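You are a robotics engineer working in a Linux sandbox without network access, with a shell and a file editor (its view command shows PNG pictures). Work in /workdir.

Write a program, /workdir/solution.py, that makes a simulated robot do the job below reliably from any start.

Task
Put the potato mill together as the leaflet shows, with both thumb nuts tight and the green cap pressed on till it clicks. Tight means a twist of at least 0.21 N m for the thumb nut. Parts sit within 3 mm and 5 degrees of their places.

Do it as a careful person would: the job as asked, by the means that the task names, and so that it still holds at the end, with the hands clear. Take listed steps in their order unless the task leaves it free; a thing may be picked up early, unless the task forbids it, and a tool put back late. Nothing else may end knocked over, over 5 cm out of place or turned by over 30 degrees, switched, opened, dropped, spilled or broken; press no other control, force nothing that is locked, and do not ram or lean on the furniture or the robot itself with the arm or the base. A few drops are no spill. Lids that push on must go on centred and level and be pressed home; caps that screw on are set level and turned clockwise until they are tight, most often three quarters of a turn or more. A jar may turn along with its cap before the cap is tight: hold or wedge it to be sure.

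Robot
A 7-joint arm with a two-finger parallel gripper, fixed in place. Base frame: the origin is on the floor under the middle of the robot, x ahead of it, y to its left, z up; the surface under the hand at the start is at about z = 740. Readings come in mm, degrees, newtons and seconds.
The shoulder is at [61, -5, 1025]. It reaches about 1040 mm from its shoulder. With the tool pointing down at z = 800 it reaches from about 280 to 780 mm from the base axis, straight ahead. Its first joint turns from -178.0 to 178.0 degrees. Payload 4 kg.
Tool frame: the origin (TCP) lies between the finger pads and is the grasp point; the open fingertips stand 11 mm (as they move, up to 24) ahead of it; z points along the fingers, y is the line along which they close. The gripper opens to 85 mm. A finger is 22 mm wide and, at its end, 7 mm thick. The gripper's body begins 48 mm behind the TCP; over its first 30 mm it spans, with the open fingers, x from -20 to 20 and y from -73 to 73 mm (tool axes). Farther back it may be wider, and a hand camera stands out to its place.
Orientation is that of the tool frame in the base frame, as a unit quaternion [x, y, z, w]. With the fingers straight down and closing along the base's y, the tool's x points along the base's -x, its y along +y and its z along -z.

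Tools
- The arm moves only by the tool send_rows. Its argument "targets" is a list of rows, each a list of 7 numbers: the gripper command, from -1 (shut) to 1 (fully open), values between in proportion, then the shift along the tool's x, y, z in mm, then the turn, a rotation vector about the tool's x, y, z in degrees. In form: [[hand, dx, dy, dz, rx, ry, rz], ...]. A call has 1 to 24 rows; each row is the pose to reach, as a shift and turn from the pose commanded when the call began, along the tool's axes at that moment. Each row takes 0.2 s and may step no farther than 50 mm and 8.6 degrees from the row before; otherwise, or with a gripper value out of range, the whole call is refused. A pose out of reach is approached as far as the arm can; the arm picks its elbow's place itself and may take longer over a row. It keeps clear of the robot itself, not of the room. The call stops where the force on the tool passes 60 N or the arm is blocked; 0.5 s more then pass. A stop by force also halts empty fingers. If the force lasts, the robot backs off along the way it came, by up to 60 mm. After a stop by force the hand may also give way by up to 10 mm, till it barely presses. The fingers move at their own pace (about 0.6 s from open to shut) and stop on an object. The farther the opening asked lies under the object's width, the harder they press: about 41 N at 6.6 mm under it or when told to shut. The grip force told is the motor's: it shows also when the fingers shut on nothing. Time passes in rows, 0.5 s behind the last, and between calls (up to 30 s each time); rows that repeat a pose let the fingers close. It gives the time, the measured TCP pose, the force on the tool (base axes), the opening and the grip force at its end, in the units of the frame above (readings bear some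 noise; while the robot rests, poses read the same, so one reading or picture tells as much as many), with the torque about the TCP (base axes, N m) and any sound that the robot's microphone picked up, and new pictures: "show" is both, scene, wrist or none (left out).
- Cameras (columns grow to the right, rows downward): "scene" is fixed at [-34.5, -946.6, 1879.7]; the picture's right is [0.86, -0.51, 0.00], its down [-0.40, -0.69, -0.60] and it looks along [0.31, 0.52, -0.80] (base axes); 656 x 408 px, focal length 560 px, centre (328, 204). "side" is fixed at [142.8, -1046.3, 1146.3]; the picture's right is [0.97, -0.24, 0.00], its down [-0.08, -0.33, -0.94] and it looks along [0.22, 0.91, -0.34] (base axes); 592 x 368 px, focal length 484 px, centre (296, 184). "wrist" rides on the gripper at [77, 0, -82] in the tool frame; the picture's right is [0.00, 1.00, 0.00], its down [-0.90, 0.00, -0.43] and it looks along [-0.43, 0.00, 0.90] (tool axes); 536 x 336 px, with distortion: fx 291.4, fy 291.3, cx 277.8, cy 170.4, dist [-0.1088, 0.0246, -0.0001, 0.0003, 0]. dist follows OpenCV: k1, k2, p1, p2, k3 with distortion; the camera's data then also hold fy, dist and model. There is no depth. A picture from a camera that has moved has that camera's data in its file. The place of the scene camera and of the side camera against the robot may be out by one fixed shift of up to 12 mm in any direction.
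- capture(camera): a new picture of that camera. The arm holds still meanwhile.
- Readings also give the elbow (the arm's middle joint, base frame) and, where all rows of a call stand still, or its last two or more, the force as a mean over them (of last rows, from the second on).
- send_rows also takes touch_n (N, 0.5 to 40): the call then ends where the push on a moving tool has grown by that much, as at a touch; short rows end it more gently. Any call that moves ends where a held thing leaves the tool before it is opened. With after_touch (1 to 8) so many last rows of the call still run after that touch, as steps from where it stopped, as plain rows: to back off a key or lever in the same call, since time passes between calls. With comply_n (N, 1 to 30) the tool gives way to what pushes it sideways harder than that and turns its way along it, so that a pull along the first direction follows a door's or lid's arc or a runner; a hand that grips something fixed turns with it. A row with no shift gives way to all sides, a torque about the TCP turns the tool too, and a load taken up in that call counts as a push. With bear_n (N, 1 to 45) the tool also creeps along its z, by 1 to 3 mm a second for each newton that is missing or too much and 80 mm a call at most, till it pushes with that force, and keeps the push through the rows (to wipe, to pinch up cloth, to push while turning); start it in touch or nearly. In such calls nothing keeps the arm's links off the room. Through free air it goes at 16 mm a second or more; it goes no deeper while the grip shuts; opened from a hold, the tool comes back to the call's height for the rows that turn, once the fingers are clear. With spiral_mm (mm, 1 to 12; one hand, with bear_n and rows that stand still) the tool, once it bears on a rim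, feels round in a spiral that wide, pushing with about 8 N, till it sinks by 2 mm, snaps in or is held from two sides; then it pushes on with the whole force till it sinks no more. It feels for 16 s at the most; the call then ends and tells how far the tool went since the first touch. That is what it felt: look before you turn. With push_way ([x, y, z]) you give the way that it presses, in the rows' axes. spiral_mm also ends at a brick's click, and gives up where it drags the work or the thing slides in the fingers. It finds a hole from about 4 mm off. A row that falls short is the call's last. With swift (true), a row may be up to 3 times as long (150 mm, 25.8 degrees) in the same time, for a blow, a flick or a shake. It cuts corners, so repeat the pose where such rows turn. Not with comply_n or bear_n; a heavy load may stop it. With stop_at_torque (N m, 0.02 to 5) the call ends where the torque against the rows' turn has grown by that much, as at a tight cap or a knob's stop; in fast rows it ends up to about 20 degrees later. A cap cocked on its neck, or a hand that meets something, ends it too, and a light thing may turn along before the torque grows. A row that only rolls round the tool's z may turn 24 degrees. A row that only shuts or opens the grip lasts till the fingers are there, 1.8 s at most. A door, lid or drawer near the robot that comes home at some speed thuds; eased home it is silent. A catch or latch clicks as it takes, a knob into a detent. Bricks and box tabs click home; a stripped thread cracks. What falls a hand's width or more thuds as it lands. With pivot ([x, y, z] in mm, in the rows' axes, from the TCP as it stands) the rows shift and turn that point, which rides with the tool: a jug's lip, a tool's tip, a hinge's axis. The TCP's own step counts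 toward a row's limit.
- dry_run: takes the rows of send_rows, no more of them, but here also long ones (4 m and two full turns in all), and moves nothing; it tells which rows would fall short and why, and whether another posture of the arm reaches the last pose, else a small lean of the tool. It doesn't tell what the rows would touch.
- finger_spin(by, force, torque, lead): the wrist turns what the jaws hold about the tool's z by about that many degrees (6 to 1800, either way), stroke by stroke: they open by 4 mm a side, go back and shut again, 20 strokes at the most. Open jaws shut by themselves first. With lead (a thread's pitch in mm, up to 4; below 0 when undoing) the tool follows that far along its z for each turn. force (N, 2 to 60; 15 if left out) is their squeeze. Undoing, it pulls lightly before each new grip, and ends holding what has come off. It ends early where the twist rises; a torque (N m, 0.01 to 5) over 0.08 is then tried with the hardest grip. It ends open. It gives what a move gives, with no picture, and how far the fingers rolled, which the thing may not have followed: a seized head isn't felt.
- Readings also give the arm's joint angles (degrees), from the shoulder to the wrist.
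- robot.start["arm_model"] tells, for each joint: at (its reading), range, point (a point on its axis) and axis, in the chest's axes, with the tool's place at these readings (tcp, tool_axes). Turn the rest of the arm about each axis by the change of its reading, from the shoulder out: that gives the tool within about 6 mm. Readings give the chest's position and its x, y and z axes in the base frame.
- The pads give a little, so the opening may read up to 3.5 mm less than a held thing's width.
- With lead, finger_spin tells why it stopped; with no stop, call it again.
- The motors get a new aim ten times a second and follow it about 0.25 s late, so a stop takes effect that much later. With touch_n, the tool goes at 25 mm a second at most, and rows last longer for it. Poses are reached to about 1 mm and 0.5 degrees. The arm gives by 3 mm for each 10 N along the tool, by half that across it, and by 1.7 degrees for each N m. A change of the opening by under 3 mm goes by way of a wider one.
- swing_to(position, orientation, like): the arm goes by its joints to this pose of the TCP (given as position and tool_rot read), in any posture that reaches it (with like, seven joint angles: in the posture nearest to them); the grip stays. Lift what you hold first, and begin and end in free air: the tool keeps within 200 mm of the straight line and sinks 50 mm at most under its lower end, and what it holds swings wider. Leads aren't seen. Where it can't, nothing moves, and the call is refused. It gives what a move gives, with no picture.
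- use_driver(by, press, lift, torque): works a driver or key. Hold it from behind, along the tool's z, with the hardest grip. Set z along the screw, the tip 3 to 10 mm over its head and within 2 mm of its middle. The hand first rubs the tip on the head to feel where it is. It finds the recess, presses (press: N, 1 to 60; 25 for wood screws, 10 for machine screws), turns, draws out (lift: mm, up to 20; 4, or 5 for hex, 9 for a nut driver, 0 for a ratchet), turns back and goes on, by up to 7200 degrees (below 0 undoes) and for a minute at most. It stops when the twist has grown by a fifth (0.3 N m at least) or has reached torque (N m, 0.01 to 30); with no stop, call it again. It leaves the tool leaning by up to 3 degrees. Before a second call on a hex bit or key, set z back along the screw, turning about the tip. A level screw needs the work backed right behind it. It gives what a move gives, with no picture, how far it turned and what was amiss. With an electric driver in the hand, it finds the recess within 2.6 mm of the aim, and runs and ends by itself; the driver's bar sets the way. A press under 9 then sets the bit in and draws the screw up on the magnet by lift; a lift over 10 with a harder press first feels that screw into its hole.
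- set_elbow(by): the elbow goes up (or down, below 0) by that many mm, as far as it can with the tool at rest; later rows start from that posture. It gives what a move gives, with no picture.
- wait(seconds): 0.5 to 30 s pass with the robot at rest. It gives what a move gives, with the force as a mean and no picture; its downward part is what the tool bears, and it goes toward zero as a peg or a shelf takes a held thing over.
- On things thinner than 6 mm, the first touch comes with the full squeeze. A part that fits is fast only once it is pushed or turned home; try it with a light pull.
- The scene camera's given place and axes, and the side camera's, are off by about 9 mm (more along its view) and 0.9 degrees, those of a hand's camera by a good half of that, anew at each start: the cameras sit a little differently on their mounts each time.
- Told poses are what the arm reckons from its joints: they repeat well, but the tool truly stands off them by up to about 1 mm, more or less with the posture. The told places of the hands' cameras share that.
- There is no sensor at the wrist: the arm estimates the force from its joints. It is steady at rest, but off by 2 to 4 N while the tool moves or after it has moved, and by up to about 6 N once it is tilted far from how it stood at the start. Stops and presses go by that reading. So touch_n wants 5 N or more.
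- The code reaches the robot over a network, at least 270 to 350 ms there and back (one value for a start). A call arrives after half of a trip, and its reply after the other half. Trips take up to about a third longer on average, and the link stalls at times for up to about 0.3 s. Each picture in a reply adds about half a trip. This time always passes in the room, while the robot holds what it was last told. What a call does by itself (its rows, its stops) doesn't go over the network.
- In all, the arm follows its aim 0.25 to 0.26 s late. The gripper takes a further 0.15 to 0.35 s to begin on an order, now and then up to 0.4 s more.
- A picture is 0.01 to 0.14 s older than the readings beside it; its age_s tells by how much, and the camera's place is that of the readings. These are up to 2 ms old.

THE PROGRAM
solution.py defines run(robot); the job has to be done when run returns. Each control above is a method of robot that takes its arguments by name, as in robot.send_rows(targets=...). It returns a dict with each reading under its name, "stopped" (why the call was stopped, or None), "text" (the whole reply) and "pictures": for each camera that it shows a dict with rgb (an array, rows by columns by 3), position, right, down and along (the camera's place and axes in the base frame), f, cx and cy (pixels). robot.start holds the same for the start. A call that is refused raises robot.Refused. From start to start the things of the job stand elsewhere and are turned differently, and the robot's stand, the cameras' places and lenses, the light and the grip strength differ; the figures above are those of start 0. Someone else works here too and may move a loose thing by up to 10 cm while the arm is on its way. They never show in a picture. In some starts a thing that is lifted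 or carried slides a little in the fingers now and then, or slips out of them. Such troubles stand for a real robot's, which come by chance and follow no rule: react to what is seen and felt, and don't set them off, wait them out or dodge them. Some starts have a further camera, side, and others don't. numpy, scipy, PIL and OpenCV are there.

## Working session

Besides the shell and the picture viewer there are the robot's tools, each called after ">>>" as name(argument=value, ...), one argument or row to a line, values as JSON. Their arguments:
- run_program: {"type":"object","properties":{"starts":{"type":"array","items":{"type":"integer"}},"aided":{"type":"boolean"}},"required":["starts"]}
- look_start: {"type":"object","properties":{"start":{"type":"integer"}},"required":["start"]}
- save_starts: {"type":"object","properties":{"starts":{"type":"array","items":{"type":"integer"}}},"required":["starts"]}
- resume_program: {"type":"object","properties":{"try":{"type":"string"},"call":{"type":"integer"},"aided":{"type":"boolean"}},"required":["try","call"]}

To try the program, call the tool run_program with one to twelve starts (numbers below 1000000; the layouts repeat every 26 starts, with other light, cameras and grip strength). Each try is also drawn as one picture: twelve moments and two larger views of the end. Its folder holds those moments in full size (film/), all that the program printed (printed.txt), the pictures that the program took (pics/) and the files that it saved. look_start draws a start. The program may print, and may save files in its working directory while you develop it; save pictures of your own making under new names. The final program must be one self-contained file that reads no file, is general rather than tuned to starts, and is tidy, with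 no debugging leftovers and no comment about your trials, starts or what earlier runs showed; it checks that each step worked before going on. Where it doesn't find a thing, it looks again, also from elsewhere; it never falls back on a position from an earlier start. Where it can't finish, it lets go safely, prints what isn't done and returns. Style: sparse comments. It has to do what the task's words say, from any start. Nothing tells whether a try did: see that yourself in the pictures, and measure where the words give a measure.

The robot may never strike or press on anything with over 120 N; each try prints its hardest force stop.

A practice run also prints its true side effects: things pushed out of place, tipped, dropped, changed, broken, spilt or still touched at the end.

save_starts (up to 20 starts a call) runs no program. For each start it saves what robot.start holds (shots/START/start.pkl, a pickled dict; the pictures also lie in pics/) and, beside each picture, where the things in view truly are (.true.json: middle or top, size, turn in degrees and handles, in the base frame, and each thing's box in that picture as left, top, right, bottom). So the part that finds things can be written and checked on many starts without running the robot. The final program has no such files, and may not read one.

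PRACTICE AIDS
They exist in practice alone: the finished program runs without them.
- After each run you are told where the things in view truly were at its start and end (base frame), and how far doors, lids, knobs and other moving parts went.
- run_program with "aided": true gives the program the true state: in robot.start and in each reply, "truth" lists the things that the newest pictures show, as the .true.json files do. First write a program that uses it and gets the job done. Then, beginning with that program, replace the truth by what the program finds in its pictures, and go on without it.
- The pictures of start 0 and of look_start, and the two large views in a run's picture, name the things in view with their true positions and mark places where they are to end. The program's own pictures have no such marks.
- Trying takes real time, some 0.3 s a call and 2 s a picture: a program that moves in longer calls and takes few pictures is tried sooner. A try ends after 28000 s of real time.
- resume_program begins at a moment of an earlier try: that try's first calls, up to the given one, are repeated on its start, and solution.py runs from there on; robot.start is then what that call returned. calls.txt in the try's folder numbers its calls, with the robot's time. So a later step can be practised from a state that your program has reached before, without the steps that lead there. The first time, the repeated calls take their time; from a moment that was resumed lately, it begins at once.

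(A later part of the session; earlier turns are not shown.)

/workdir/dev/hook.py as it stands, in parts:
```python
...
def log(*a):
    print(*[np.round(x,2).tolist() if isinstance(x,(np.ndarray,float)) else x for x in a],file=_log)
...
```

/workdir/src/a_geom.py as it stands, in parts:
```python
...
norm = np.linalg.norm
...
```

View /tmp/a.png

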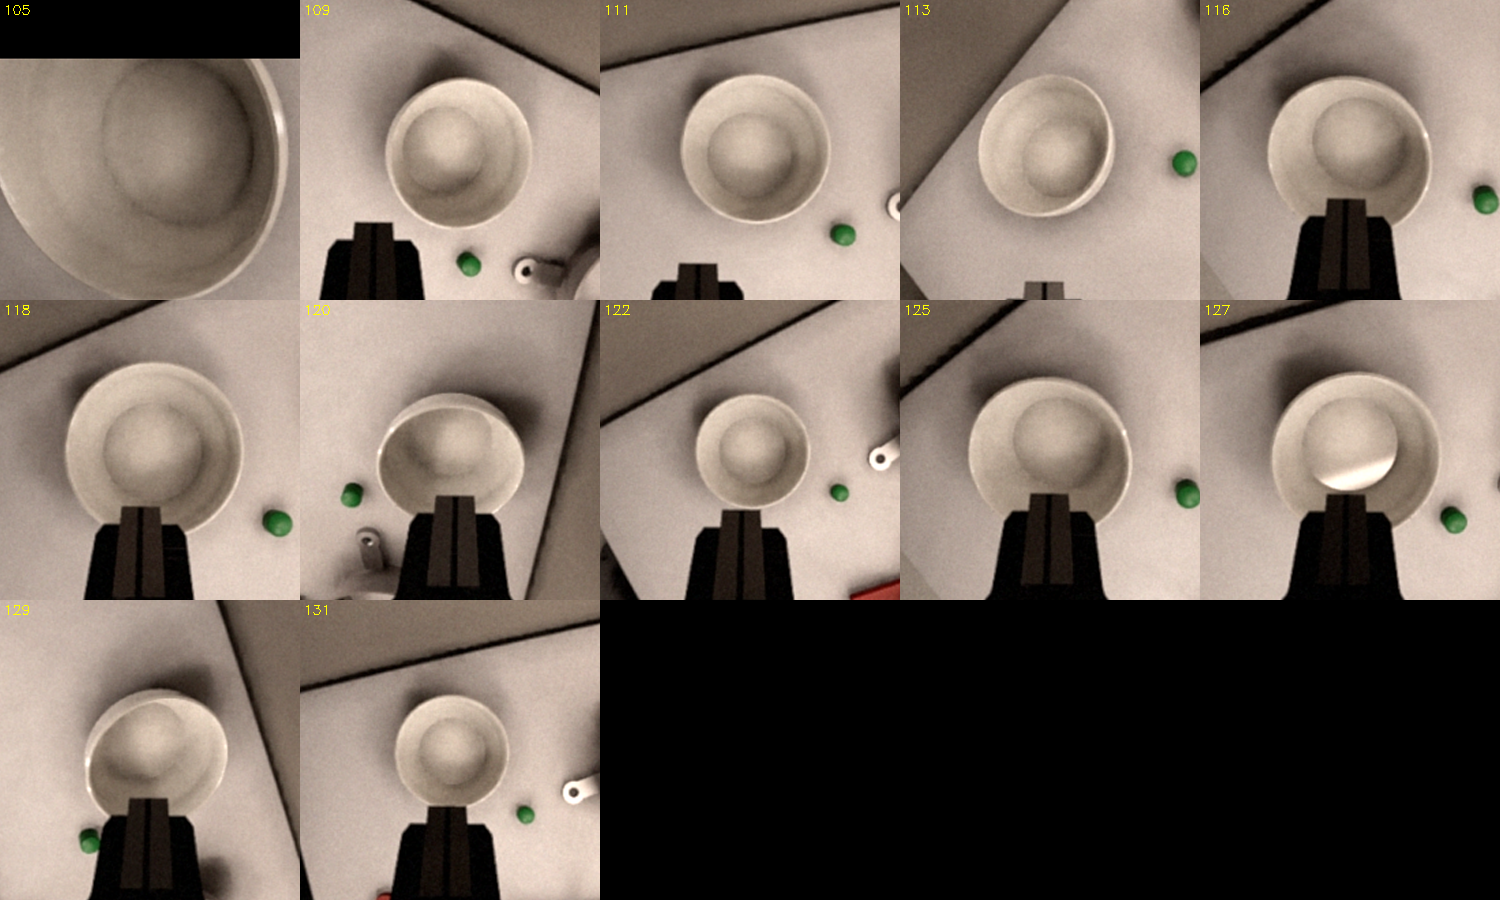

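```bash
cd /workdir; grep -v '^  #' runs/026_start19/log.txt | cut -c1-190 | tail -n +177 | head -70; for s in 14 16; do echo == $s; tail -22 runs/026_start$s/log.txt | cut -c1-330; done
```

```text
placed 0.89 [-0.54, -0.38, 0.0] TRUE-est [2.3, 1.6, 1.6] c [103, 538, 853] yaw -105.0/-169 tilt 1/0.1
===== cream sleeve 554 1184
plan [('cream sleeve', 0, 4)] 0
pick cream sleeve lean 0.0 cost 4.2 support 0.85 moved 0.69 TRUE-est [0.6, -0.3, 0.0] c [621, 400, 766] yaw 49.0/-60 tilt 0/0.0
width 18.4 20
in hand 0.9 0.9 shift [0.23, 0.92, -0.05] turn [0.11, 0.22, 0.0] TRUE-est [1.7, 2.1, -0.0] c [270, 522, 949] yaw -56.0/-168 tilt 0/0.4
mate [149, 131] [-0.43, 0.52, -0.41] [0.13, 0.03, -0.01] TRUE-est [1.3, 1.5, 0.8] c [196, 533, 821] yaw -4.0/176 tilt 0/0.2
in hand 0.9 0.9 shift [0.16, 0.01, -0.05] turn [-0.01, 0.13, 0.0] TRUE-est [0.9, 1.9, -0.1] c [289, 527, 940] yaw -56.0/-169 tilt 0/0.4
mate [270, 239] [-0.25, 0.15, -0.24] [0.1, -0.01, -0.01] TRUE-est [1.5, 1.4, 1.1] c [196, 533, 821] yaw -4.0/176 tilt 0/0.3
down left 1.48 rise 76.0 [0.29, -0.15] [0.0, 1.0, 3.1]
placed 0.73 [0.07, -0.47, 0.0] TRUE-est [1.5, 1.1, 2.0] c [290, 526, 853] yaw -56.0/-169 tilt 1/0.3
===== brass collar 576 1236
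plan [('brass collar', -12, 5)] 0
pick brass collar lean -12.0 cost 4.62 support 0.89 moved 0.42 TRUE-est [0.9, 1.0, 0.0] c [370, 472, 752] yaw -164.0/-150 tilt 0/0.0
width 22.8 22.4
in hand 0.89 0.89 shift [0.09, 1.05, -0.09] turn [0.11, -0.21, -0.02] TRUE-est [0.2, -0.7, -0.1] c [200, 509, 953] yaw -92.0/-79 tilt 0/0.2
mate [420, 273] [2.05, 0.41, 0.0] [0.66, -0.61, 0.61] TRUE-est [0.1, -0.6, 1.6] c [196, 530, 873] yaw -3.0/177 tilt 4/1.2
in hand 0.87 0.87 shift [0.14, 0.06, -0.15] turn [0.01, -0.13, -0.0] TRUE-est [0.1, -0.1, -0.6] c [196, 531, 942] yaw -92.0/-79 tilt 0/0.1
mate [777, 576] [-0.01, 0.59, 0.0] [2.09, 0.5, -0.03] TRUE-est [-0.3, 0.5, 1.7] c [196, 530, 873] yaw -3.0/177 tilt 4/3.1
down left 2.01 rise 66.7 [-0.39, 0.31] [-1.7, 3.5, 3.0]
placed 0.84 [-0.22, -2.05, 0.0] TRUE-est [0.1, 1.5, 0.8] c [196, 530, 865] yaw -92.0/-79 tilt 3/0.3
===== bridge 598 1277
plan [('bridge', 0, 6)] 0
pick bridge lean 0.0 cost 5.64 support 0.89 moved 1.08 TRUE-est [1.9, 1.3, 0.0] c [135, 387, 746] yaw -17.0/163 tilt 0/0.0
width 18.0 17
in hand 0.85 0.85 shift [-0.24, 1.07, -0.45] turn [0.01, 0.07, -0.1] TRUE-est [0.9, 1.9, 0.3] c [195, 532, 947] yaw -3.0/177 tilt 0/0.3
mate [0, 0] [0.0, 0.0, 0.0] [0.0, 0.0, 0.0] TRUE-est [1.5, 1.4, 1.1] c [196, 533, 821] yaw -4.0/176 tilt 0/0.3
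in hand 0.83 0.83 shift [0.02, -0.03, -0.09] turn [-0.02, 0.02, -0.03] TRUE-est [1.3, 2.1, -0.0] c [196, 533, 937] yaw -3.0/177 tilt 0/0.5
mate [0, 0] [0.0, 0.0, 0.0] [0.0, 0.0, 0.0] TRUE-est [1.5, 1.4, 1.1] c [196, 533, 821] yaw -4.0/176 tilt 0/0.3
down left 2.21 rise 42.0 [0.38, -0.06] [0.4, 0.9, 3.2]
placed 0.73 [-0.63, -0.04, 0.0] TRUE-est [2.1, 1.8, 2.1] c [196, 533, 885] yaw -4.0/176 tilt 1/0.3
===== thumb nut 621 1324
plan [('thumb nut', 0, 4)] 0
pick thumb nut lean 0.0 cost 3.7 support 0.82 moved 0.2 TRUE-est [0.9, 0.4, -0.5] c [522, 413, 747] yaw -155.0/-135 tilt 0/0.0
width 29.2 29
DROP thumb nut 3 6
TROUBLE it slipped out of the fingers
base now [0.29, 0.55, 0.0] TRUE-est [1.2, 0.9, 1.1] c [196, 533, 821] yaw -4.0/176 tilt 0/0.3
found thumb nut [21.11, 0.76] TRUE-est [1.0, 1.4, -0.5] c [390, 539, 757] yaw -143.0/0 tilt 0/0.0
base now [-0.27, -0.43, 0.0] TRUE-est [1.5, 1.3, 1.1] c [196, 533, 821] yaw -4.0/176 tilt 0/0.3
found thumb nut [28.36, 0.84] TRUE-est [0.8, 1.0, 0.9] c [390, 539, 757] yaw -143.0/-0 tilt 0/1.4
plan [('thumb nut', 0, 4)] 0
pick thumb nut lean 0.0 cost 3.7 support 0.83 moved 0.57 TRUE-est [0.5, 1.1, -0.5] c [316, 335, 747] yaw -1.0/-120 tilt 0/0.0
width 30.0 29
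in hand 0.85 0.85 shift [-0.24, 1.04, -0.16] turn [-0.05, 0.05, -0.0] TRUE-est [1.4, 2.1, 0.8] c [80, 534, 930] yaw -49.0/-169 tilt 1/0.3
mate [74, 65] [0.2, -0.82, 0.23] [-0.04, -0.18, -0.05] TRUE-est [1.5, 2.1, 0.9] c [196, 533, 821] yaw -4.0/176 tilt 0/0.4
in hand 0.86 0.86 shift [-0.05, 0.05, 0.11] turn [-0.07, -0.0, -0.0] TRUE-est [1.1, 2.0, 0.8] c [102, 539, 921] yaw -50.0/-169 tilt 1/0.2
mate [83, 76] [0.23, -0.03, -0.04] [0.02, -0.02, -0.0] TRUE-est [1.3, 2.1, 0.9] c [196, 533, 821] yaw -4.0/176 tilt 0/0.4
down left 1.38 rise 12.0 [0.02, 0.06] [2.6, 1.4, 3.2]
placed 0.87 [0.03, 0.22, 0.0] TRUE-est [1.5, 2.2, 2.2] c [102, 539, 905] yaw -49.0/-169 tilt 0/0.4
===== thumb nut 667 1424
plan [('thumb nut', -12, 14)] 0
pick thumb nut lean -12.0 cost 13.66 support 0.84 moved 1.07 TRUE-est [-0.2, 1.4, 0.9] c [390, 539, 757] yaw -143.0/-75 tilt 0/1.4
width 29.6 29
DROP thumb nut 9 12
TROUBLE it slipped out of the fingers
base now [-0.14, 0.91, 0.0] TRUE-est [1.5, 1.2, 0.9] c [196, 533, 821] yaw -4.0/176 tilt 0/0.4
seated? [-0.0, 0.03, 0.53] 0.0
perched? -37.48 -0.06 TRUE-est [-162.6, 36.5, 26.3] c [102, 539, 905] yaw -49.0/-161 tilt 0/39.8
base now [0.35, 0.1, 0.0] TRUE-est [1.1, 1.1, 0.9] c [196, 533, 821] yaw -4.0/176 tilt 0/0.4
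found thumb nut [16.45, 0.82] TRUE-est [0.8, 1.4, 0.4] c [-183, 583, 755] yaw -139.0/44 tilt 90/90.0
base now [0.0, 0.0, 0.0] TRUE-est [1.1, 1.1, 0.9] c [196, 533, 821] yaw -4.0/176 tilt 0/0.4
found thumb nut [25.36, 0.83] TRUE-est [0.7, 0.9, 0.4] c [-183, 583, 755] yaw -139.0/39 tilt 90/90.0
plan [('thumb nut', -36, 15)] 0
pick thumb nut lean -36 cost 14.88 support 0.81 moved 0.24 TRUE-est [0.6, 1.0, 0.4] c [-183, 583, 755] yaw -139.0/-121 tilt 90/90.0
width 29.2 29
in hand 0.69 0.84 shift [-2.59, 0.92, 3.2] turn [0.1, -0.06, -0.07] TRUE-est [1.2, 0.2, 4.5] c [137, 704, 1075] yaw 166.0/159 tilt 91/90.9
mate [0, 0] [0.0, 0.0, 0.0] [0.0, 0.0, 0.0] TRUE-est [1.1, 1.1, 0.9] c [196, 533, 821] yaw -4.0/176 tilt 0/0.4
in hand 0.82 0.82 shift [0.04, 0.04, -0.05] turn [0.06, -0.04, -0.05] TRUE-est [1.2, 0.3, 4.3] c [137, 704, 1075] yaw 166.0/159 tilt 91/90.8
mate [0, 0] [0.0, 0.0, 0.0] [0.0, 0.0, 0.0] TRUE-est [1.1, 1.1, 0.9] c [196, 533, 821] yaw -4.0/176 tilt 0/0.4
== 14
===== cream sleeve 256 579
plan [('cream sleeve', -45, 23)] 0
  #257 send_rows {'n': 1, 'to': [-0.2, 0.0, 0.0, 0.0, 0.0, 0.0, 0.0]} t 584.3 p [223.3, 599.6, 930.8] F [0, 1, -1] w 33.6 q [59, 64, -4, 32, -29, 101, 117]  
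  #258 swing_to {} t 587.1 p [413.0, 464.3, 895.7] F [0, 0, 1] w 33.6 q [39, 46, 0, 71, -29, 69, 112]  
  #259 send_rows {'n': 3, 'to': [-0.2, -26.3, -1.0, 52.5, -0.1, -0.1, 0.1]} t 588.5 p [411.9, 465.4, 836.9] F [0, 2, 1] w 33.6 q [38, 51, -1, 74, -30, 63, 115]  
  #260 capture wrist
pick cream sleeve lean -45 cost 23.1 support 0.83 moved 1.19 TRUE-est [-0.2, 1.3, 1.0] c [373, 503, 757] yaw -169.0/-38 tilt 108/72.1
  #261 send_rows {'touch_n': 14, 'n': 8, 'to': [-0.2, -0.5, 1.2, 32.1, -0.0, -0.1, -0.1]} t 591.5 p [402.9, 476.0, 808.2] F [-1, 2, 1] w 33.6 q [39, 53, -2, 75, -30, 59, 116]  
  #262 send_rows {'touch_n': 9, 'n': 9, 'to': [-0.2, 0.3, -0.2, 28.3, -0.0, -0.2, -0.1]} t 594.2 p [393.5, 485.1, 783.0] F [0, 0, 0] w 33.6 q [41, 55, -1, 76, -31, 56, 116]  
  #263 send_rows {'n': 1, 'to': [-1.0, 0.0, 0.0, 0.0, 0.0, 0.0, 0.0]} t 595.8 p [393.7, 484.9, 783.0] F [1, 0, 0] w 18.9 q [41, 55, -1, 76, -32, 56, 116]  
width 18.9 20
  #264 send_rows {'n': 5, 'to': [-1.0, 15.7, 0.7, -31.3, 0.0, 0.0, 0.0]} t 597.7 p [394.2, 484.9, 818.4] F [-2, 1, 0] w 18.9 q [41, 52, -1, 75, -30, 59, 114]  
  #265 send_rows {'n': 10, 'to': [-1.0, 96.4, 4.5, -193.1, 0.0, 0.0, 0.0]} t 601.0 p [394.1, 484.4, 1034.0] F [-1, 1, -2] w 18.5 q [42, 40, 2, 57, -28, 86, 100]  
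DROP cream sleeve 8 11
  #266 send_rows {'n': 11, 'to': [-1.0, 295.2, -146.3, 128.7, -9.4, -52.0, -62.7]} t 605.1 p [56.4, 588.5, 1048.7] F [-2, 0, -2] w 0.0 q [100, 33, -14, 72, 45, 76, 74]  heard: thud
  #267 send_rows {'n': 1, 'to': [-1.0, 0.0, 0.0, 0.0, 0.0, 0.0, 0.0]} t 606.2 p [56.5, 588.5, 1048.9] F [-2, 0, -2] w 0.0 q [100, 33, -14, 72, 45, 76, 74]  
TROUBLE it slipped out of the fingers
  #268 send_rows {'n': 1, 'to': [-1.0, 0.0, 0.0, 0.0, 0.0, 0.0, 0.0]} t 607.2 p [56.4, 588.5, 1048.8] F [-2, -1, -1] w 0.0 q [100, 33, -14, 72, 45, 76, 74]  
  #269 swing_to {} t 608.9 p [56.1, 588.2, 1047.5] F [-1, 2, -2] w 0.0 q [100, 33, -14, 72, 45, 76, 72] the arm was blocked (arm near the robot's body); the commanded pose is now the measured one stops so far: 1 | stopped: the arm was blocked (arm near the robot's body); the commanded pose is now the measured one
FAILED the arm was stopped: the arm was blocked (arm near the robot's body); the commanded pose is now the measured one 269 609
  #270 send_rows {'n': 2, 'to': [-1.0, -1.7, 0.3, -2.4, 0.0, 0.0, 0.0]} t 610.1 p [56.0, 588.0, 1050.5] F [-2, 0, -2] w 0.0 q [100, 33, -14, 72, 45, 76, 73]  stops so far: 1
real 1221.09 cpu 141.3 sim 610.1
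== 16
  #352 swing_to {} t 993.4 p [376.6, 378.6, 1064.8] F [1, 1, 0] w 0.0 q [63, 7, 1, 105, 28, 43, -4]  stops so far: 1
  #353 capture wrist
  #354 swing_to {} t 999.6 p [202.1, 268.3, 1066.8] F [1, 0, 0] w 0.0 q [46, 3, -3, 101, -12, 82, 84]  stops so far: 1
  #355 capture wrist
  #356 swing_to {} t 1012.1 p [-30.7, 305.7, 1063.4] F [1, 0, -1] w 0.0 q [73, 27, -68, 90, 29, 101, -132]  stops so far: 1
  #357 capture wrist
  #358 swing_to {} t 1022.2 p [-163.7, 439.4, 1059.4] F [1, -2, 0] w 0.0 q [77, 11, -25, 106, -37, 44, 34]  stops so far: 1
  #359 capture wrist
  #360 swing_to {} t 1025.3 p [-117.6, 679.4, 1056.3] F [1, -1, 1] w 0.0 q [94, 28, -8, 86, -24, 23, 8]  stops so far: 1
  #361 capture wrist
  #362 send_rows {'n': 4, 'to': [-1.0, 19.2, 86.5, -33.5, -9.4, -3.1, -5.4]} t 1027.6 p [-22.8, 680.8, 1061.6] F [0, -1, 0] w 0.0 q [93, 27, 0, 82, -15, 33, 8]  stops so far: 1
  #363 capture wrist
  #364 swing_to {} t 1035.2 p [-83.5, 385.8, 1079.1] F [1, 0, 0] w 0.0 q [73, 28, -71, 84, 34, 91, -109]  stops so far: 1
  #365 capture wrist
  #366 swing_to {} t 1042.8 p [247.1, 339.5, 1075.7] F [1, 0, 0] w 0.0 q [60, -1, -8, 105, 11, 59, 8]  stops so far: 1
  #367 capture wrist
  #368 swing_to {} t 1048.2 p [312.4, 659.6, 1070.7] F [2, -1, 1] w 0.0 q [60, 42, -3, 47, -18, 71, 83]  stops so far: 1
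  #369 capture wrist
base now [-0.01, -0.02, 0.0] TRUE-est [-0.9, 1.2, 0.2] c [115, 543, 821] yaw -1.0/-1 tilt 0/0.1
FAILED it was not found 369 1048
  #370 send_rows {'n': 2, 'to': [-1.0, 0.0, 0.0, 0.0, 0.0, 0.0, 0.0]} t 1080.0 p [312.4, 659.5, 1071.1] F [2, -1, 1] w 0.0 q [60, 42, -3, 47, -18, 71, 83]  stops so far: 1
real 2272.92 cpu 535.48 sim 1080.0
```

```bash
cd /workdir; export OMP_NUM_THREADS=1 OPENBLAS_NUM_THREADS=1; cat dev/slips.py; python dev/slips.py runs/018* runs/02[345]* 2>&1 | cut -c1-220 | tail -50; for s in 1 3 5 9 12 14 16 17 19 20 13 23; do echo -n "$s: "; grep -E '^DROP|^FAILED|^DONE' runs/026_start$s/log.txt | cut -c1-50 | sed 's/DROP //' | tr '\n' ';'; echo; done
```

```text
import re,sys,glob,pickle,numpy as np
for r in sys.argv[1:]:
    L=open(r+'/log.txt').read().split('\n'); base=None; kind=''; prev=[]; lean=''
    for i,l in enumerate(L):
        if l.startswith('found base') or l.startswith('found black'): pass
        m=re.search(r'^(mate|base now).* c \[(-?\d+), (-?\d+), 821\]',l)
        if m: base=np.array([int(m[2]),int(m[3])])
        if l.startswith('pick '): kind=l[5:].split(' lean')[0]; lean=l.split('lean ')[1].split()[0]; p0=i
        if l.startswith('TROUBLE') or l.startswith('FAILED') or l.startswith('CRASH'):
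            c=[x for x in L[:i] if x.startswith('  #') and ' p [' in x][-1]; p=np.array(eval(re.search(r' p (\[.*?\])',c)[1]))
            print(r[5:],kind,lean,'|',l[:48],'|',c.split()[0],c.split()[1],'z',p[2],'d',None if base is None else int(np.linalg.norm(p[:2]-base)),'t',re.search(r' t (\S+)',c)[1])
024_start35 spindle 0.0 | TROUBLE it slipped out of the fingers | #229 send_rows z 965.6 d 422 t 512.2
024_start36 spindle -51 | TROUBLE it slipped out of the fingers | #187 swing_to z 893.8 d 252 t 433.3
024_start38 hopper 0.0 | TROUBLE it is not where it was | #89 send_rows z 853.4 d 379 t 201.7
024_start38 sieve disc 0.0 | TROUBLE it slipped out of the fingers | #131 send_rows z 895.4 d 221 t 287.2
024_start38 thumb nut -12.0 | TROUBLE it slipped out of the fingers | #292 swing_to z 952.3 d 111 t 565.6
024_start38 cap -12.0 | TROUBLE it did not click | #550 send_rows z 1008.8 d 4 t 1270.7
024_start38 cap 0.0 | TROUBLE it did not click | #602 send_rows z 1009.3 d 8 t 1373.3
024_start38 cap 0.0 | FAILED it was not found 713 1607 | #712 swing_to z 1070.6 d 230 t 1606.6
024_start40 hopper 12.0 | TROUBLE the grip missed it | #96 send_rows z 853.6 d 254 t 208.8
025_start10 cap -12.0 | TROUBLE it did not click | #607 send_rows z 1008.3 d 2 t 1549.6
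025_start15 bowl 0.0 | TROUBLE it slipped out of the fingers | #79 send_rows z 981.6 d 40 t 176.3
025_start15 hopper -12.0 | TROUBLE it slipped out of the fingers | #127 send_rows z 980.0 d 34 t 267.9
025_start15 spindle 36.0 | TROUBLE it slipped out of the fingers | #206 send_rows z 956.0 d 77 t 422.8
025_start15 brass collar -24.0 | TROUBLE it does not show in its place | #282 send_rows z 939.9 d 30 t 566.7
025_start15 brass collar -24.0 | FAILED it was not found 382 806 | #381 swing_to z 1072.1 d 232 t 805.5
025_start30 sieve disc 0.0 | TROUBLE it slipped out of the fingers | #116 send_rows z 808.1 d 218 t 259.3
025_start30 thumb nut 0.0 | TROUBLE it slipped out of the fingers | #328 send_rows z 940.5 d 380 t 731.8
025_start30 thumb nut 0.0 | FAILED it was not found 421 954 | #421 send_rows z 1074.2 d 230 t 954.1
025_start4 hopper -12.0 | TROUBLE it is not where it was | #89 send_rows z 852.6 d 270 t 198.3
025_start4 cream sleeve 0.0 | TROUBLE it slipped out of the fingers | #181 send_rows z 998.0 d 90 t 369.0
025_start4 cream sleeve 0 | TROUBLE it slipped out of the fingers | #230 send_rows z 967.8 d 197 t 502.1
025_start4 thumb nut 0.0 | TROUBLE it slipped out of the fingers | #326 send_rows z 803.4 d 331 t 703.8
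025_start4 thumb nut 0.0 | TROUBLE it slipped out of the fingers | #354 send_rows z 971.3 d 29 t 755.8
025_start4 thumb nut -12.0 | TROUBLE it slipped out of the fingers | #378 send_rows z 804.3 d 378 t 818.8
025_start4 thumb nut -12.0 | TROUBLE it does not show in its place | #406 send_rows z 989.0 d 107 t 884.0
025_start4 thumb nut -36.0 | TROUBLE it slipped out of the fingers | #444 send_rows z 949.6 d 88 t 971.7
025_start4 thumb nut -48.0 | TROUBLE it slipped out of the fingers | #488 send_rows z 783.8 d 303 t 1110.2
025_start4 thumb nut -48.0 | TROUBLE the grip missed it | #533 send_rows z 816.2 d 257 t 1213.3
025_start4 thumb nut 48.0 | TROUBLE it slipped out of the fingers | #574 send_rows z 937.0 d 277 t 1298.1
025_start4 thumb nut 48.0 | FAILED no grip was found for it 599 1366 | #598 swing_to z 1104.4 d 265 t 1366.0
025_start49 cream sleeve 12.0 | FAILED it was not found 248 562 | #247 swing_to z 1069.4 d 223 t 562.3
025_start50 brass collar -12.0 | TROUBLE it slipped out of the fingers | #204 send_rows z 804.8 d 314 t 421.3
025_start50 bridge -12.0 | TROUBLE the grip missed it | #278 send_rows z 828.0 d 206 t 557.8
025_start50 cap 0.0 | TROUBLE it did not click | #483 send_rows z 1007.7 d 1 t 1096.2
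025_start51 cap -12.0 | TROUBLE the grip missed it | #390 send_rows z 828.8 d 241 t 895.3
025_start7 brass collar -12.0 | TROUBLE it slipped out of the fingers | #210 send_rows z 957.7 d 88 t 437.2
025_start7 brass collar -12.0 | FAILED no grip was found for it 235 509 | #234 swing_to z 1103.6 d 124 t 509.2
025_start8 sieve disc 0.0 | TROUBLE it slipped out of the fingers | #125 send_rows z 948.9 d 63 t 271.8
025_start8 sieve disc 0.0 | TROUBLE the grip missed it | #151 send_rows z 841.2 d 221 t 347.9
025_start8 sieve disc 0.0 | TROUBLE the grip missed it | #187 send_rows z 847.4 d 220 t 433.8
025_start8 sieve disc 0.0 | TROUBLE the grip missed it | #214 send_rows z 841.1 d 220 t 485.9
025_start8 sieve disc 0.0 | TROUBLE the grip missed it | #262 send_rows z 840.2 d 216 t 580.7
025_start8 sieve disc 0.0 | TROUBLE the grip missed it | #310 send_rows z 841.3 d 218 t 674.3
025_start8 sieve disc 0.0 | TROUBLE the grip missed it | #358 send_rows z 841.2 d 218 t 769.5
025_start8 sieve disc 0.0 | TROUBLE the grip missed it | #406 send_rows z 842.5 d 217 t 863.6
025_start8 sieve disc 0.0 | TROUBLE the grip missed it | #454 send_rows z 840.8 d 220 t 958.5
025_start8 sieve disc 0.0 | TROUBLE the grip missed it | #502 send_rows z 841.8 d 219 t 1051.9
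025_start8 sieve disc 0.0 | TROUBLE the grip missed it | #550 send_rows z 840.4 d 217 t 1146.4
025_start8 sieve disc 0.0 | TROUBLE the grip missed it | #598 send_rows z 839.6 d 215 t 1240.4
025_start8 sieve disc 0.0 | FAILED it would not go into its place 636 1312 | #635 swing_to z 1104.5 d 214 t 1311.6
1: brass collar 2 5;bridge 10 13;thumb nut 10 13;FAILED no grip was found for it 352 742;
3: brass collar 8 11;FAILED no grip was found for it 231 477;
5: brass collar 7 10;bridge 3 6;FAILED no grip was found for it 348 761;
9: brass collar 2 5;bridge 5 8;thumb nut 13 16;thumb nut 4 7;FAILED no grip was found for it 377 869;
12: spindle 2 5;FAILED it was not found 322 907;
14: spindle 2 5;cream sleeve 2 5;cream sleeve 8 11;FAILED the arm was stopped: the arm was blocked (a;
16: spindle 7 10;FAILED it was not found 369 1048;
17: black sleeve 6 9;black sleeve 14 17;bowl 1 4;hopper 1 4;sieve disc 3 6;FAILED it would not go into its place 672 1471;
19: black sleeve 3 6;black sleeve 8 11;bowl 5 8;hopper 17 20;sieve disc 2 5;thumb nut 3 6;thumb nut 9 12;crank 0 3;DONE;
20: black sleeve 8 11;black sleeve 3 6;bowl 3 6;hopper 5 8;sieve disc 7 10;FAILED no grip was found for it 365 856;
13: brass collar 5 8;bridge 4 7;thumb nut 6 9;FAILED it was not found 403 861;
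23: FAILED no grip was found for it 131 324;
```

```bash
cd /workdir; grep -l "REFUSED" runs/0[12]*/log.txt | wc -l; grep -h "REFUSED" runs/0[12]*/log.txt | cut -c1-200 | sed 's/#[0-9]*//' | sort | uniq -c; grep -c "out of reach, appr" runs/02*/log.txt | grep -v ':0'; grep -H "was blocked" runs/0[12]*/log.txt | cut -c1-260
```

```text
45
      4    send_rows REFUSED row 1 steps farther than a row can; nothing moved
    100    swing_to REFUSED it found no way there; nothing moved
runs/024_start28/log.txt:2
runs/024_start33/log.txt:1
runs/024_start38/log.txt:1
runs/024_start40/log.txt:1
runs/024_start43/log.txt:1
runs/026_start19/log.txt:139
runs/013_start17/log.txt:  #38 send_rows {'n': 18, 'to': [-1.0, 20.9, 0.2, -98.4, 0.0, 0.0, 0.0]} t 111.8 p [265.3, 647.6, 878.7] F [2, 2, -5] w 8.0 q [70, 56, -2, 48, -1, 71, 21] stopped in row 18: the arm was blocked; the commanded pose is now the measured o
runs/013_start17/log.txt:  #39 send_rows {'n': 10, 'to': [-1.0, 17.9, -0.2, -97.5, -0.8, 6.3, -0.4]} t 114.8 p [264.4, 643.7, 879.4] F [2, 2, -4] w 8.0 q [70, 56, -2, 47, 0, 73, 21] stopped in row 10: the arm was blocked; the commanded pose is now the measured
runs/018_start18/log.txt:  #420 send_rows {'n': 4, 'to': [0.0, -24.0, -7.6, 21.4, -3.6, -2.1, -0.2]} t 924.1 p [521.3, 596.1, 855.1] F [2, -4, 0] w 42.9 q [49, 54, -2, 63, -3, 38, 10] stopped in row 4: the arm was blocked (hand on something outside); the comma
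runs/018_start18/log.txt:  #443 send_rows {'n': 4, 'to': [0.0, -27.3, -3.9, 21.4, -3.0, -1.9, -1.0]} t 964.1 p [513.9, 603.3, 854.6] F [3, -2, 1] w 43.2 q [53, 54, -2, 62, 7, 39, -15] stopped in row 4: the arm was blocked (hand on something outside); the comma
runs/023_start27/log.txt:  #501 send_rows {'n': 5, 'to': [-1.0, -18.3, 0.2, -88.5, 0.0, 0.0, 0.0]} t 1246.2 p [-86.3, 297.8, 863.2] F [-1, 4, 1] w 19.1 q [92, 27, -24, 114, 4, 50, -42] stopped in row 4: the arm was blocked (arm near the robot's body); the comm
runs/023_start27/log.txt:TROUBLE the arm was stopped: stopped in row 4: the arm was blocked (arm near the robot's body); the commanded pose is now the measured one
runs/026_start14/log.txt:  #269 swing_to {} t 608.9 p [56.1, 588.2, 1047.5] F [-1, 2, -2] w 0.0 q [100, 33, -14, 72, 45, 76, 72] the arm was blocked (arm near the robot's body); the commanded pose is now the measured one stops so far: 1 | stopped: the arm was 
runs/026_start14/log.txt:FAILED the arm was stopped: the arm was blocked (arm near the robot's body); the commanded pose is now the measured one 269 609
runs/026_start16/log.txt:  #138 send_rows {'n': 3, 'to': [-0.2, -0.1, -0.0, 66.5, -0.2, 0.0, 0.1]} t 328.0 p [70.2, 329.6, 896.7] F [0, 0, 0] w 36.0 q [87, 15, -1, 120, 0, 44, 0] stopped in row 1: the arm was blocked (arm near the robot's body); the commanded 
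runs/026_start16/log.txt:TROUBLE the arm was stopped: stopped in row 1: the arm was blocked (arm near the robot's body); the commanded pose is now the measured one
```

```bash
cd /workdir; export OMP_NUM_THREADS=1 OPENBLAS_NUM_THREADS=1; cat > dev/slips2.py <<'E'
import re,sys,glob,numpy as np
n=0
for r in sorted(glob.glob('runs/0[12]*')):
    try: L=open(r+'/log.txt').read().split('\n')
    except Exception: continue
    base=None; kind=''; t0=0; p0=None; forced=False; n+=1; k=0; picks=0
    for i,l in enumerate(L):
        m=re.search(r'^(mate|base now).* c \[(-?\d+), (-?\d+), 821\]',l)
        if m: base=np.array([int(m[2]),int(m[3])])
        if l.startswith('pick '): kind=l[5:].split(' lean')[0]; forced=False; picks+=1
        if l.startswith('width '):
            c=[x for x in L[:i] if x.startswith('  #') and ' p [' in x][-1]; t0=float(re.search(r' t (\S+)',c)[1]); p0=np.array(eval(re.search(r' p (\[.*?\])',c)[1])); k=i
        if l.startswith('DROP'): forced=True
        if l.startswith('TROUBLE it slipped') and not forced and p0 is not None:
            C=[x for x in L[k:i] if x.startswith('  #') and ' p [' in x]
            if not C: continue
            c=C[-1]; p=np.array(eval(re.search(r' p (\[.*?\])',c)[1]))
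            print(r[5:],picks,kind,c.split()[1],'calls',len(C),'dz',int(p[2]-p0[2]),'dxy',int(np.linalg.norm((p-p0)[:2])),'d',None if base is None else int(np.linalg.norm(p[:2]-base)),'dt',round(float(re.search(r' t (\S+)',c)[1])-t0,1), 'left' if 'left the tool' in c else '')
print(n)
E
python dev/slips2.py
```

```text
011_start0 5 sieve disc send_rows calls 2 dz 200 dxy 0 d None dt 4.1 left
011_start0 13 thumb nut finger_spin calls 10 dz 168 dxy 475 d None dt 45.8 
011_start0 14 thumb nut send_rows calls 1 dz 32 dxy 2 d None dt 1.8 left
011_start0 15 thumb nut send_rows calls 1 dz 33 dxy 1 d None dt 1.7 left
012_start12 2 black sleeve swing_to calls 3 dz 183 dxy 248 d 72 dt 7.8 left
012_start13 2 black sleeve swing_to calls 3 dz 172 dxy 103 d None dt 6.2 left
012_start16 10 bridge send_rows calls 2 dz 176 dxy 0 d 160 dt 4.4 left
012_start23 12 brass collar swing_to calls 3 dz 201 dxy 402 d 16 dt 7.3 left
013_start12 3 bowl send_rows calls 2 dz 126 dxy 0 d 338 dt 4.0 left
013_start2 14 spindle send_rows calls 1 dz 35 dxy 0 d 257 dt 1.8 
013_start2 15 spindle send_rows calls 1 dz 35 dxy 0 d 279 dt 1.9 
013_start4 10 cream sleeve send_rows calls 1 dz 35 dxy 0 d 130 dt 2.2 left
013_start7 1 black sleeve swing_to calls 3 dz 194 dxy 1 d None dt 5.8 left
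013_start7 5 hopper send_rows calls 2 dz 204 dxy 0 d 252 dt 4.8 left
015_start20 1 thumb nut send_rows calls 2 dz 154 dxy 0 d None dt 4.3 left
018_start11 12 bridge send_rows calls 14 dz 170 dxy 129 d 14 dt 34.0 left
018_start17 8 cream sleeve swing_to calls 3 dz 205 dxy 232 d 172 dt 9.4 left
018_start19 1 black sleeve swing_to calls 3 dz 180 dxy 207 d None dt 6.7 left
018_start2 15 thumb nut send_rows calls 2 dz 125 dxy 0 d 393 dt 3.7 
018_start22 5 sieve disc send_rows calls 2 dz 125 dxy 0 d 439 dt 3.9 
018_start22 15 crank send_rows calls 4 dz 202 dxy 492 d 46 dt 11.3 left
018_start25 3 bowl send_rows calls 2 dz 177 dxy 0 d 282 dt 4.4 left
023_start34 6 sieve disc send_rows calls 1 dz 35 dxy 0 d 270 dt 1.8 
023_start34 14 thumb nut send_rows calls 1 dz 35 dxy 0 d 443 dt 2.2 left
023_start37 12 bridge send_rows calls 1 dz 15 dxy 1 d 121 dt 1.5 left
024_start30 4 hopper send_rows calls 2 dz 172 dxy 0 d 291 dt 4.6 left
024_start30 8 cream sleeve swing_to calls 3 dz 205 dxy 432 d 38 dt 8.0 left
024_start30 11 cream sleeve send_rows calls 2 dz 141 dxy 1 d 262 dt 4.1 left
024_start30 13 cream sleeve send_rows calls 4 dz 218 dxy 397 d 135 dt 16.4 left
024_start35 5 hopper send_rows calls 1 dz 34 dxy 0 d 234 dt 1.8 
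024_start35 6 hopper send_rows calls 2 dz 36 dxy 2 d 235 dt 3.0 left
024_start35 7 hopper send_rows calls 1 dz 33 dxy 0 d 237 dt 1.8 
024_start35 10 spindle send_rows calls 2 dz 157 dxy 34 d 422 dt 4.4 left
024_start36 8 spindle swing_to calls 3 dz 124 dxy 0 d 252 dt 4.9 left
024_start38 6 sieve disc send_rows calls 2 dz 125 dxy 25 d 221 dt 3.8 
024_start38 13 thumb nut swing_to calls 3 dz 183 dxy 247 d 111 dt 6.6 left
025_start30 5 sieve disc send_rows calls 1 dz 35 dxy 0 d 218 dt 2.3 left
025_start30 13 thumb nut send_rows calls 2 dz 170 dxy 1 d 380 dt 4.4 
025_start4 14 thumb nut send_rows calls 1 dz 35 dxy 0 d 331 dt 1.8 
025_start4 16 thumb nut send_rows calls 1 dz 35 dxy 0 d 378 dt 1.8 
025_start4 21 thumb nut send_rows calls 1 dz 7 dxy 0 d 303 dt 1.3 left
025_start4 25 thumb nut send_rows calls 2 dz 163 dxy 14 d 277 dt 4.3 left
025_start50 9 brass collar send_rows calls 1 dz 35 dxy 0 d 314 dt 1.8 
026_start16 2 black sleeve swing_to calls 3 dz 184 dxy 237 d 95 dt 8.1 
026_start16 8 spindle send_rows calls 2 dz 172 dxy 0 d 348 dt 4.4 left
026_start17 2 black sleeve send_rows calls 7 dz 122 dxy 207 d 90 dt 17.7 
026_start20 4 black sleeve swing_to calls 3 dz 128 dxy 168 d 274 dt 7.0 left
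026_start20 5 black sleeve swing_to calls 3 dz 173 dxy 123 d 188 dt 8.8 left
026_start20 9 bowl send_rows calls 2 dz 187 dxy 1 d 269 dt 4.5 left
92
```

```bash
cd /workdir; grep -h -B1 -A5 "swing_to REFUSED" runs/02[3456]*/log.txt | grep -E '^  #|^--' | sed -E 's/\{.*\}//; s/F \[[^]]*\]//' | cut -c1-150 | head -120
```

```text
  #79 capture wrist
  #80 swing_to REFUSED it found no way there; nothing moved
  #81 send_rows  t 190.7 p [-147.6, 387.5, 979.0]  w 0.0 q [68, 28, -60, 101, 16, 55, 28]  
  #82 send_rows  t 191.9 p [-136.3, 383.5, 1009.4]  w 0.0 q [63, 27, -64, 97, 14, 62, 36]  
  #83 send_rows  t 193.3 p [-132.7, 379.8, 1052.2]  w 0.0 q [56, 28, -71, 92, 10, 68, 46]  
  #84 send_rows  t 194.7 p [-137.1, 372.8, 1105.0]  w 0.0 q [48, 28, -80, 89, 6, 72, 57]  
  #85 capture wrist
--
  #555 send_rows  t 1341.8 p [178.6, 543.4, 980.3]  w 33.6 q [78, 36, 0, 68, 0, 76, -77]  
  #556 swing_to REFUSED it found no way there; nothing moved
  #557 send_rows  t 1343.9 p [127.1, 518.5, 973.5]  w 33.6 q [78, 32, -7, 76, 4, 72, -59]  
  #558 send_rows  t 1345.7 p [78.4, 483.8, 964.2]  w 33.6 q [78, 28, -14, 85, 7, 67, -41]  
  #559 send_rows  t 1347.5 p [36.1, 442.2, 953.1]  w 33.6 q [78, 25, -22, 94, 10, 62, -23]  
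  #560 send_rows  t 1349.4 p [0.9, 394.3, 942.0]  w 33.6 q [76, 22, -29, 103, 12, 58, -6]  
  #561 send_rows  t 1351.2 p [1.2, 395.3, 827.7]  w 33.6 q [81, 33, -24, 112, 20, 39, -13]  
--
  #204 send_rows  t 432.9 p [425.6, 113.0, 938.1]  w 18.4 q [-12, 37, -4, 94, -31, 82, -37]  
  #205 swing_to REFUSED it found no way there; nothing moved
  #206 send_rows  t 435.6 p [452.7, 169.3, 953.6]  w 18.4 q [-17, 31, -15, 104, -40, 65, -2]  
  #207 send_rows  t 437.8 p [478.4, 198.3, 969.2]  w 18.4 q [-23, 26, -26, 112, -50, 48, 35]  
  #208 send_rows  t 439.9 p [491.8, 193.3, 974.8]  w 18.4 q [-32, 22, -39, 122, -62, 29, 73]  
  #209 send_rows  t 441.9 p [485.1, 159.4, 969.8]  w 18.4 q [-44, 19, -54, 130, -79, 12, 116]  
  #210 send_rows  t 444.5 p [485.6, 160.8, 835.8]  w 18.4 q [1, 35, 0, 140, -132, 42, 175]  
--
  #2 send_rows  t 3.0 p [417.7, 192.9, 1069.8]  w 0.0 q [1, 17, -37, 86, 10, 81, 142]  
  #3 swing_to REFUSED it found no way there; nothing moved
  #4 send_rows  t 5.3 p [389.2, 299.5, 1067.7]  w 0.0 q [18, 18, -34, 85, 12, 75, 101]  
  #5 send_rows  t 7.1 p [326.0, 394.3, 1072.4]  w 0.0 q [34, 17, -32, 86, 13, 69, 61]  
  #6 send_rows  t 9.0 p [236.8, 476.2, 1084.9]  w 0.0 q [49, 16, -29, 86, 14, 62, 21]  
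  #7 send_rows  t 10.8 p [125.1, 532.1, 1103.1]  w 0.0 q [64, 15, -27, 86, 15, 57, -19]  
  #8 capture wrist
--
  #266 send_rows  t 533.8 p [91.9, 569.2, 976.9]  w 30.8 q [87, 30, -2, 80, 4, 58, -15]  
  #267 swing_to REFUSED it found no way there; nothing moved
  #268 send_rows  t 535.8 p [79.2, 526.5, 974.8]  w 30.8 q [88, 27, 0, 85, -1, 60, -29]  
  #269 send_rows  t 537.4 p [62.4, 483.1, 973.6]  w 30.8 q [88, 24, 2, 90, -6, 61, -42]  
  #270 send_rows  t 539.1 p [47.4, 440.2, 974.9]  w 30.8 q [89, 21, 4, 95, -10, 64, -56]  
  #271 send_rows  t 541.1 p [29.1, 397.9, 976.9]  w 30.8 q [86, 18, 0, 100, -13, 66, -72]  
  #272 send_rows  t 543.2 p [28.1, 398.2, 827.5]  w 30.8 q [83, 32, -2, 112, -17, 40, -65]  
--
  #8 capture wrist
  #9 swing_to REFUSED it found no way there; nothing moved
  #10 send_rows  t 19.9 p [-41.7, 547.1, 1075.4]  w 0.0 q [94, 26, -19, 70, 18, 74, -84]  
  #11 send_rows  t 21.2 p [-34.5, 503.6, 1076.6]  w 0.0 q [90, 23, -23, 75, 17, 76, -83]  
  #12 send_rows  t 23.1 p [-29.8, 461.4, 1077.7]  w 0.0 q [85, 20, -30, 80, 18, 78, -86]  
  #13 send_rows  t 24.9 p [-21.9, 416.7, 1080.1]  w 0.0 q [72, 20, -49, 84, 24, 83, -90]  
  #14 capture wrist
--
  #2 send_rows  t 3.8 p [-25.1, 425.1, 1069.8]  w 0.0 q [82, 19, -28, 81, 9, 82, 70]  
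  #3 swing_to REFUSED it found no way there; nothing moved
  #4 send_rows  t 6.1 p [-5.3, 458.2, 1069.2]  w 0.0 q [81, 18, -24, 82, 7, 75, 54]  
  #5 send_rows  t 8.0 p [20.8, 484.1, 1075.0]  w 0.0 q [79, 17, -20, 83, 5, 69, 38]  
  #6 send_rows  t 9.9 p [53.9, 508.5, 1086.8]  w 0.0 q [75, 15, -18, 86, 4, 61, 20]  
  #7 send_rows  t 11.8 p [95.3, 528.7, 1102.6]  w 0.0 q [74, 13, -14, 87, 1, 55, 4]  
  #8 capture wrist
--
  #69 send_rows  t 189.5 p [-67.2, 510.5, 939.2]  w 18.4 q [91, 58, -3, 44, -19, 108, -38]  
  #70 swing_to REFUSED it found no way there; nothing moved
  #71 send_rows  t 192.1 p [-7.6, 509.8, 963.8]  w 18.4 q [72, 49, -12, 63, -26, 92, 1]  
  #72 send_rows  t 194.1 p [63.1, 507.8, 988.6]  w 18.4 q [50, 41, -22, 83, -36, 75, 40]  
  #73 send_rows  t 196.2 p [154.1, 485.3, 1001.8]  w 18.4 q [29, 32, -28, 102, -49, 58, 82]  
  #74 send_rows  t 198.3 p [246.6, 415.0, 990.1]  w 18.4 q [7, 24, -34, 122, -66, 43, 127]  
  #75 capture wrist
--
  #69 send_rows  t 180.1 p [-27.4, 507.8, 892.9]  w 18.8 q [79, 54, 0, 68, -35, 89, -45]  
  #70 swing_to REFUSED it found no way there; nothing moved
  #71 send_rows  t 182.6 p [-3.1, 510.3, 936.7]  w 18.8 q [68, 43, -9, 82, -38, 74, -8]  
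  #72 send_rows  t 184.6 p [31.4, 501.4, 969.9]  w 18.8 q [56, 33, -16, 97, -44, 60, 30]  
  #73 send_rows  t 186.6 p [74.2, 476.0, 990.1]  w 18.8 q [42, 23, -24, 112, -52, 47, 70]  
  #74 send_rows  t 188.6 p [119.3, 423.9, 992.4]  w 18.8 q [29, 11, -30, 126, -62, 37, 111]  
  #75 capture wrist
--
  #120 send_rows  t 281.7 p [-116.2, 582.3, 1093.8]  w 4.0 q [94, 25, -17, 71, 5, 61, 96]  
  #121 swing_to REFUSED it found no way there; nothing moved
  #122 send_rows  t 283.7 p [-48.6, 558.0, 1091.2]  w 4.0 q [92, 20, -15, 78, 10, 61, 80]  
  #123 send_rows  t 285.4 p [18.2, 524.6, 1092.3]  w 4.0 q [87, 16, -17, 83, 16, 63, 63]  
  #124 send_rows  t 287.1 p [81.6, 481.9, 1092.1]  w 4.0 q [78, 12, -23, 90, 22, 63, 46]  
  #125 send_rows  t 288.9 p [140.9, 434.2, 1093.0]  w 4.0 q [75, 6, -19, 97, 23, 63, 33]  
  #126 send_rows  t 290.9 p [139.2, 434.1, 980.9]  w 4.0 q [76, 12, -18, 112, 32, 45, 20]  
--
  #202 capture wrist
  #203 swing_to REFUSED it found no way there; nothing moved
  #204 send_rows  t 469.4 p [-45.6, 445.3, 966.1]  w 0.0 q [55, 24, -60, 109, 28, 42, 30]  
  #205 send_rows  t 470.8 p [-32.7, 454.2, 992.4]  w 0.0 q [56, 21, -57, 104, 24, 47, 22]  
  #206 send_rows  t 472.2 p [-31.9, 463.2, 1040.4]  w 0.0 q [54, 19, -58, 98, 16, 52, 17]  
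  #207 send_rows  t 473.7 p [-40.2, 468.8, 1103.6]  w 0.0 q [46, 14, -60, 93, 5, 56, 16]  
  #208 capture wrist
--
  #233 send_rows  t 540.9 p [-63.4, 510.8, 893.3]  w 12.0 q [90, 28, -16, 133, -8, -28, 11]  
  #234 swing_to REFUSED it found no way there; nothing moved
  #235 send_rows  t 543.4 p [-40.1, 546.3, 828.3]  w 12.0 q [88, 36, -11, 112, -20, 5, 0]  
  #236 send_rows  t 545.4 p [-46.8, 556.2, 813.0]  w 12.0 q [88, 44, -4, 92, -27, 39, -16]  
  #237 send_rows  t 547.2 p [-59.0, 555.4, 849.4]  w 12.0 q [84, 52, -3, 71, -31, 70, -33]  
  #238 send_rows  t 549.0 p [-47.0, 532.5, 922.1]  w 12.0 q [79, 61, -5, 50, -35, 102, -50]  
  #239 send_rows  t 550.6 p [-48.6, 532.9, 832.8]  w 12.0 q [80, 67, -5, 54, -34, 93, -44]  
--
  #302 capture wrist
  #303 swing_to REFUSED it found no way there; nothing moved
  #304 send_rows  t 586.5 p [301.9, -191.3, 960.4]  w 0.0 q [-46, -10, 4, 142, -30, 24, 54]  
  #305 send_rows  t 588.3 p [287.5, -206.0, 963.1]  w 0.0 q [-42, -10, 12, 141, -25, 25, 30]  
  #306 send_rows  t 590.1 p [273.0, -219.1, 965.6]  w 0.0 q [-34, -12, 21, 141, -17, 25, 3]  
  #307 send_rows  t 591.7 p [261.5, -227.7, 967.6]  w 0.0 q [-32, -13, 26, 141, -16, 26, -12]  out of reach, approached as far as the arm can: row 4 (
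  #308 capture wrist
--
  #310 capture wrist
  #311 swing_to REFUSED it found no way there; nothing moved
  #312 send_rows  t 597.2 p [353.3, -270.9, 1013.7]  w 0.0 q [-48, 9, 0, 104, -8, 59, -1]  
  #313 send_rows  t 598.6 p [349.8, -242.8, 1046.4]  w 0.0 q [-44, 1, -2, 108, -3, 58, -6]  
  #314 send_rows  t 600.0 p [342.6, -219.2, 1076.7]  w 0.0 q [-41, -6, -4, 110, 1, 58, -10]  
  #315 send_rows  t 602.8 p [330.9, -196.7, 1104.7]  w 0.0 q [-12, -16, 13, 114, 13, 57, -22]  
  #316 capture wrist
--
  #642 capture wrist
  #643 swing_to REFUSED it found no way there; nothing moved
  #644 send_rows  t 1455.8 p [245.4, -326.4, 1050.2]  w 0.0 q [-31, -2, 8, 116, 33, 55, -22]  
  #645 send_rows  t 1457.4 p [208.7, -275.1, 1044.5]  w 0.0 q [-32, -6, 12, 116, 20, 63, 6]  
  #646 send_rows  t 1459.0 p [204.5, -214.8, 1049.2]  w 0.0 q [-34, -11, 14, 116, 7, 70, 32]  
  #647 send_rows  t 1461.3 p [224.9, -158.2, 1067.7]  w 0.0 q [-9, -19, 31, 116, 3, 74, 44]  
  #648 capture wrist
--
```

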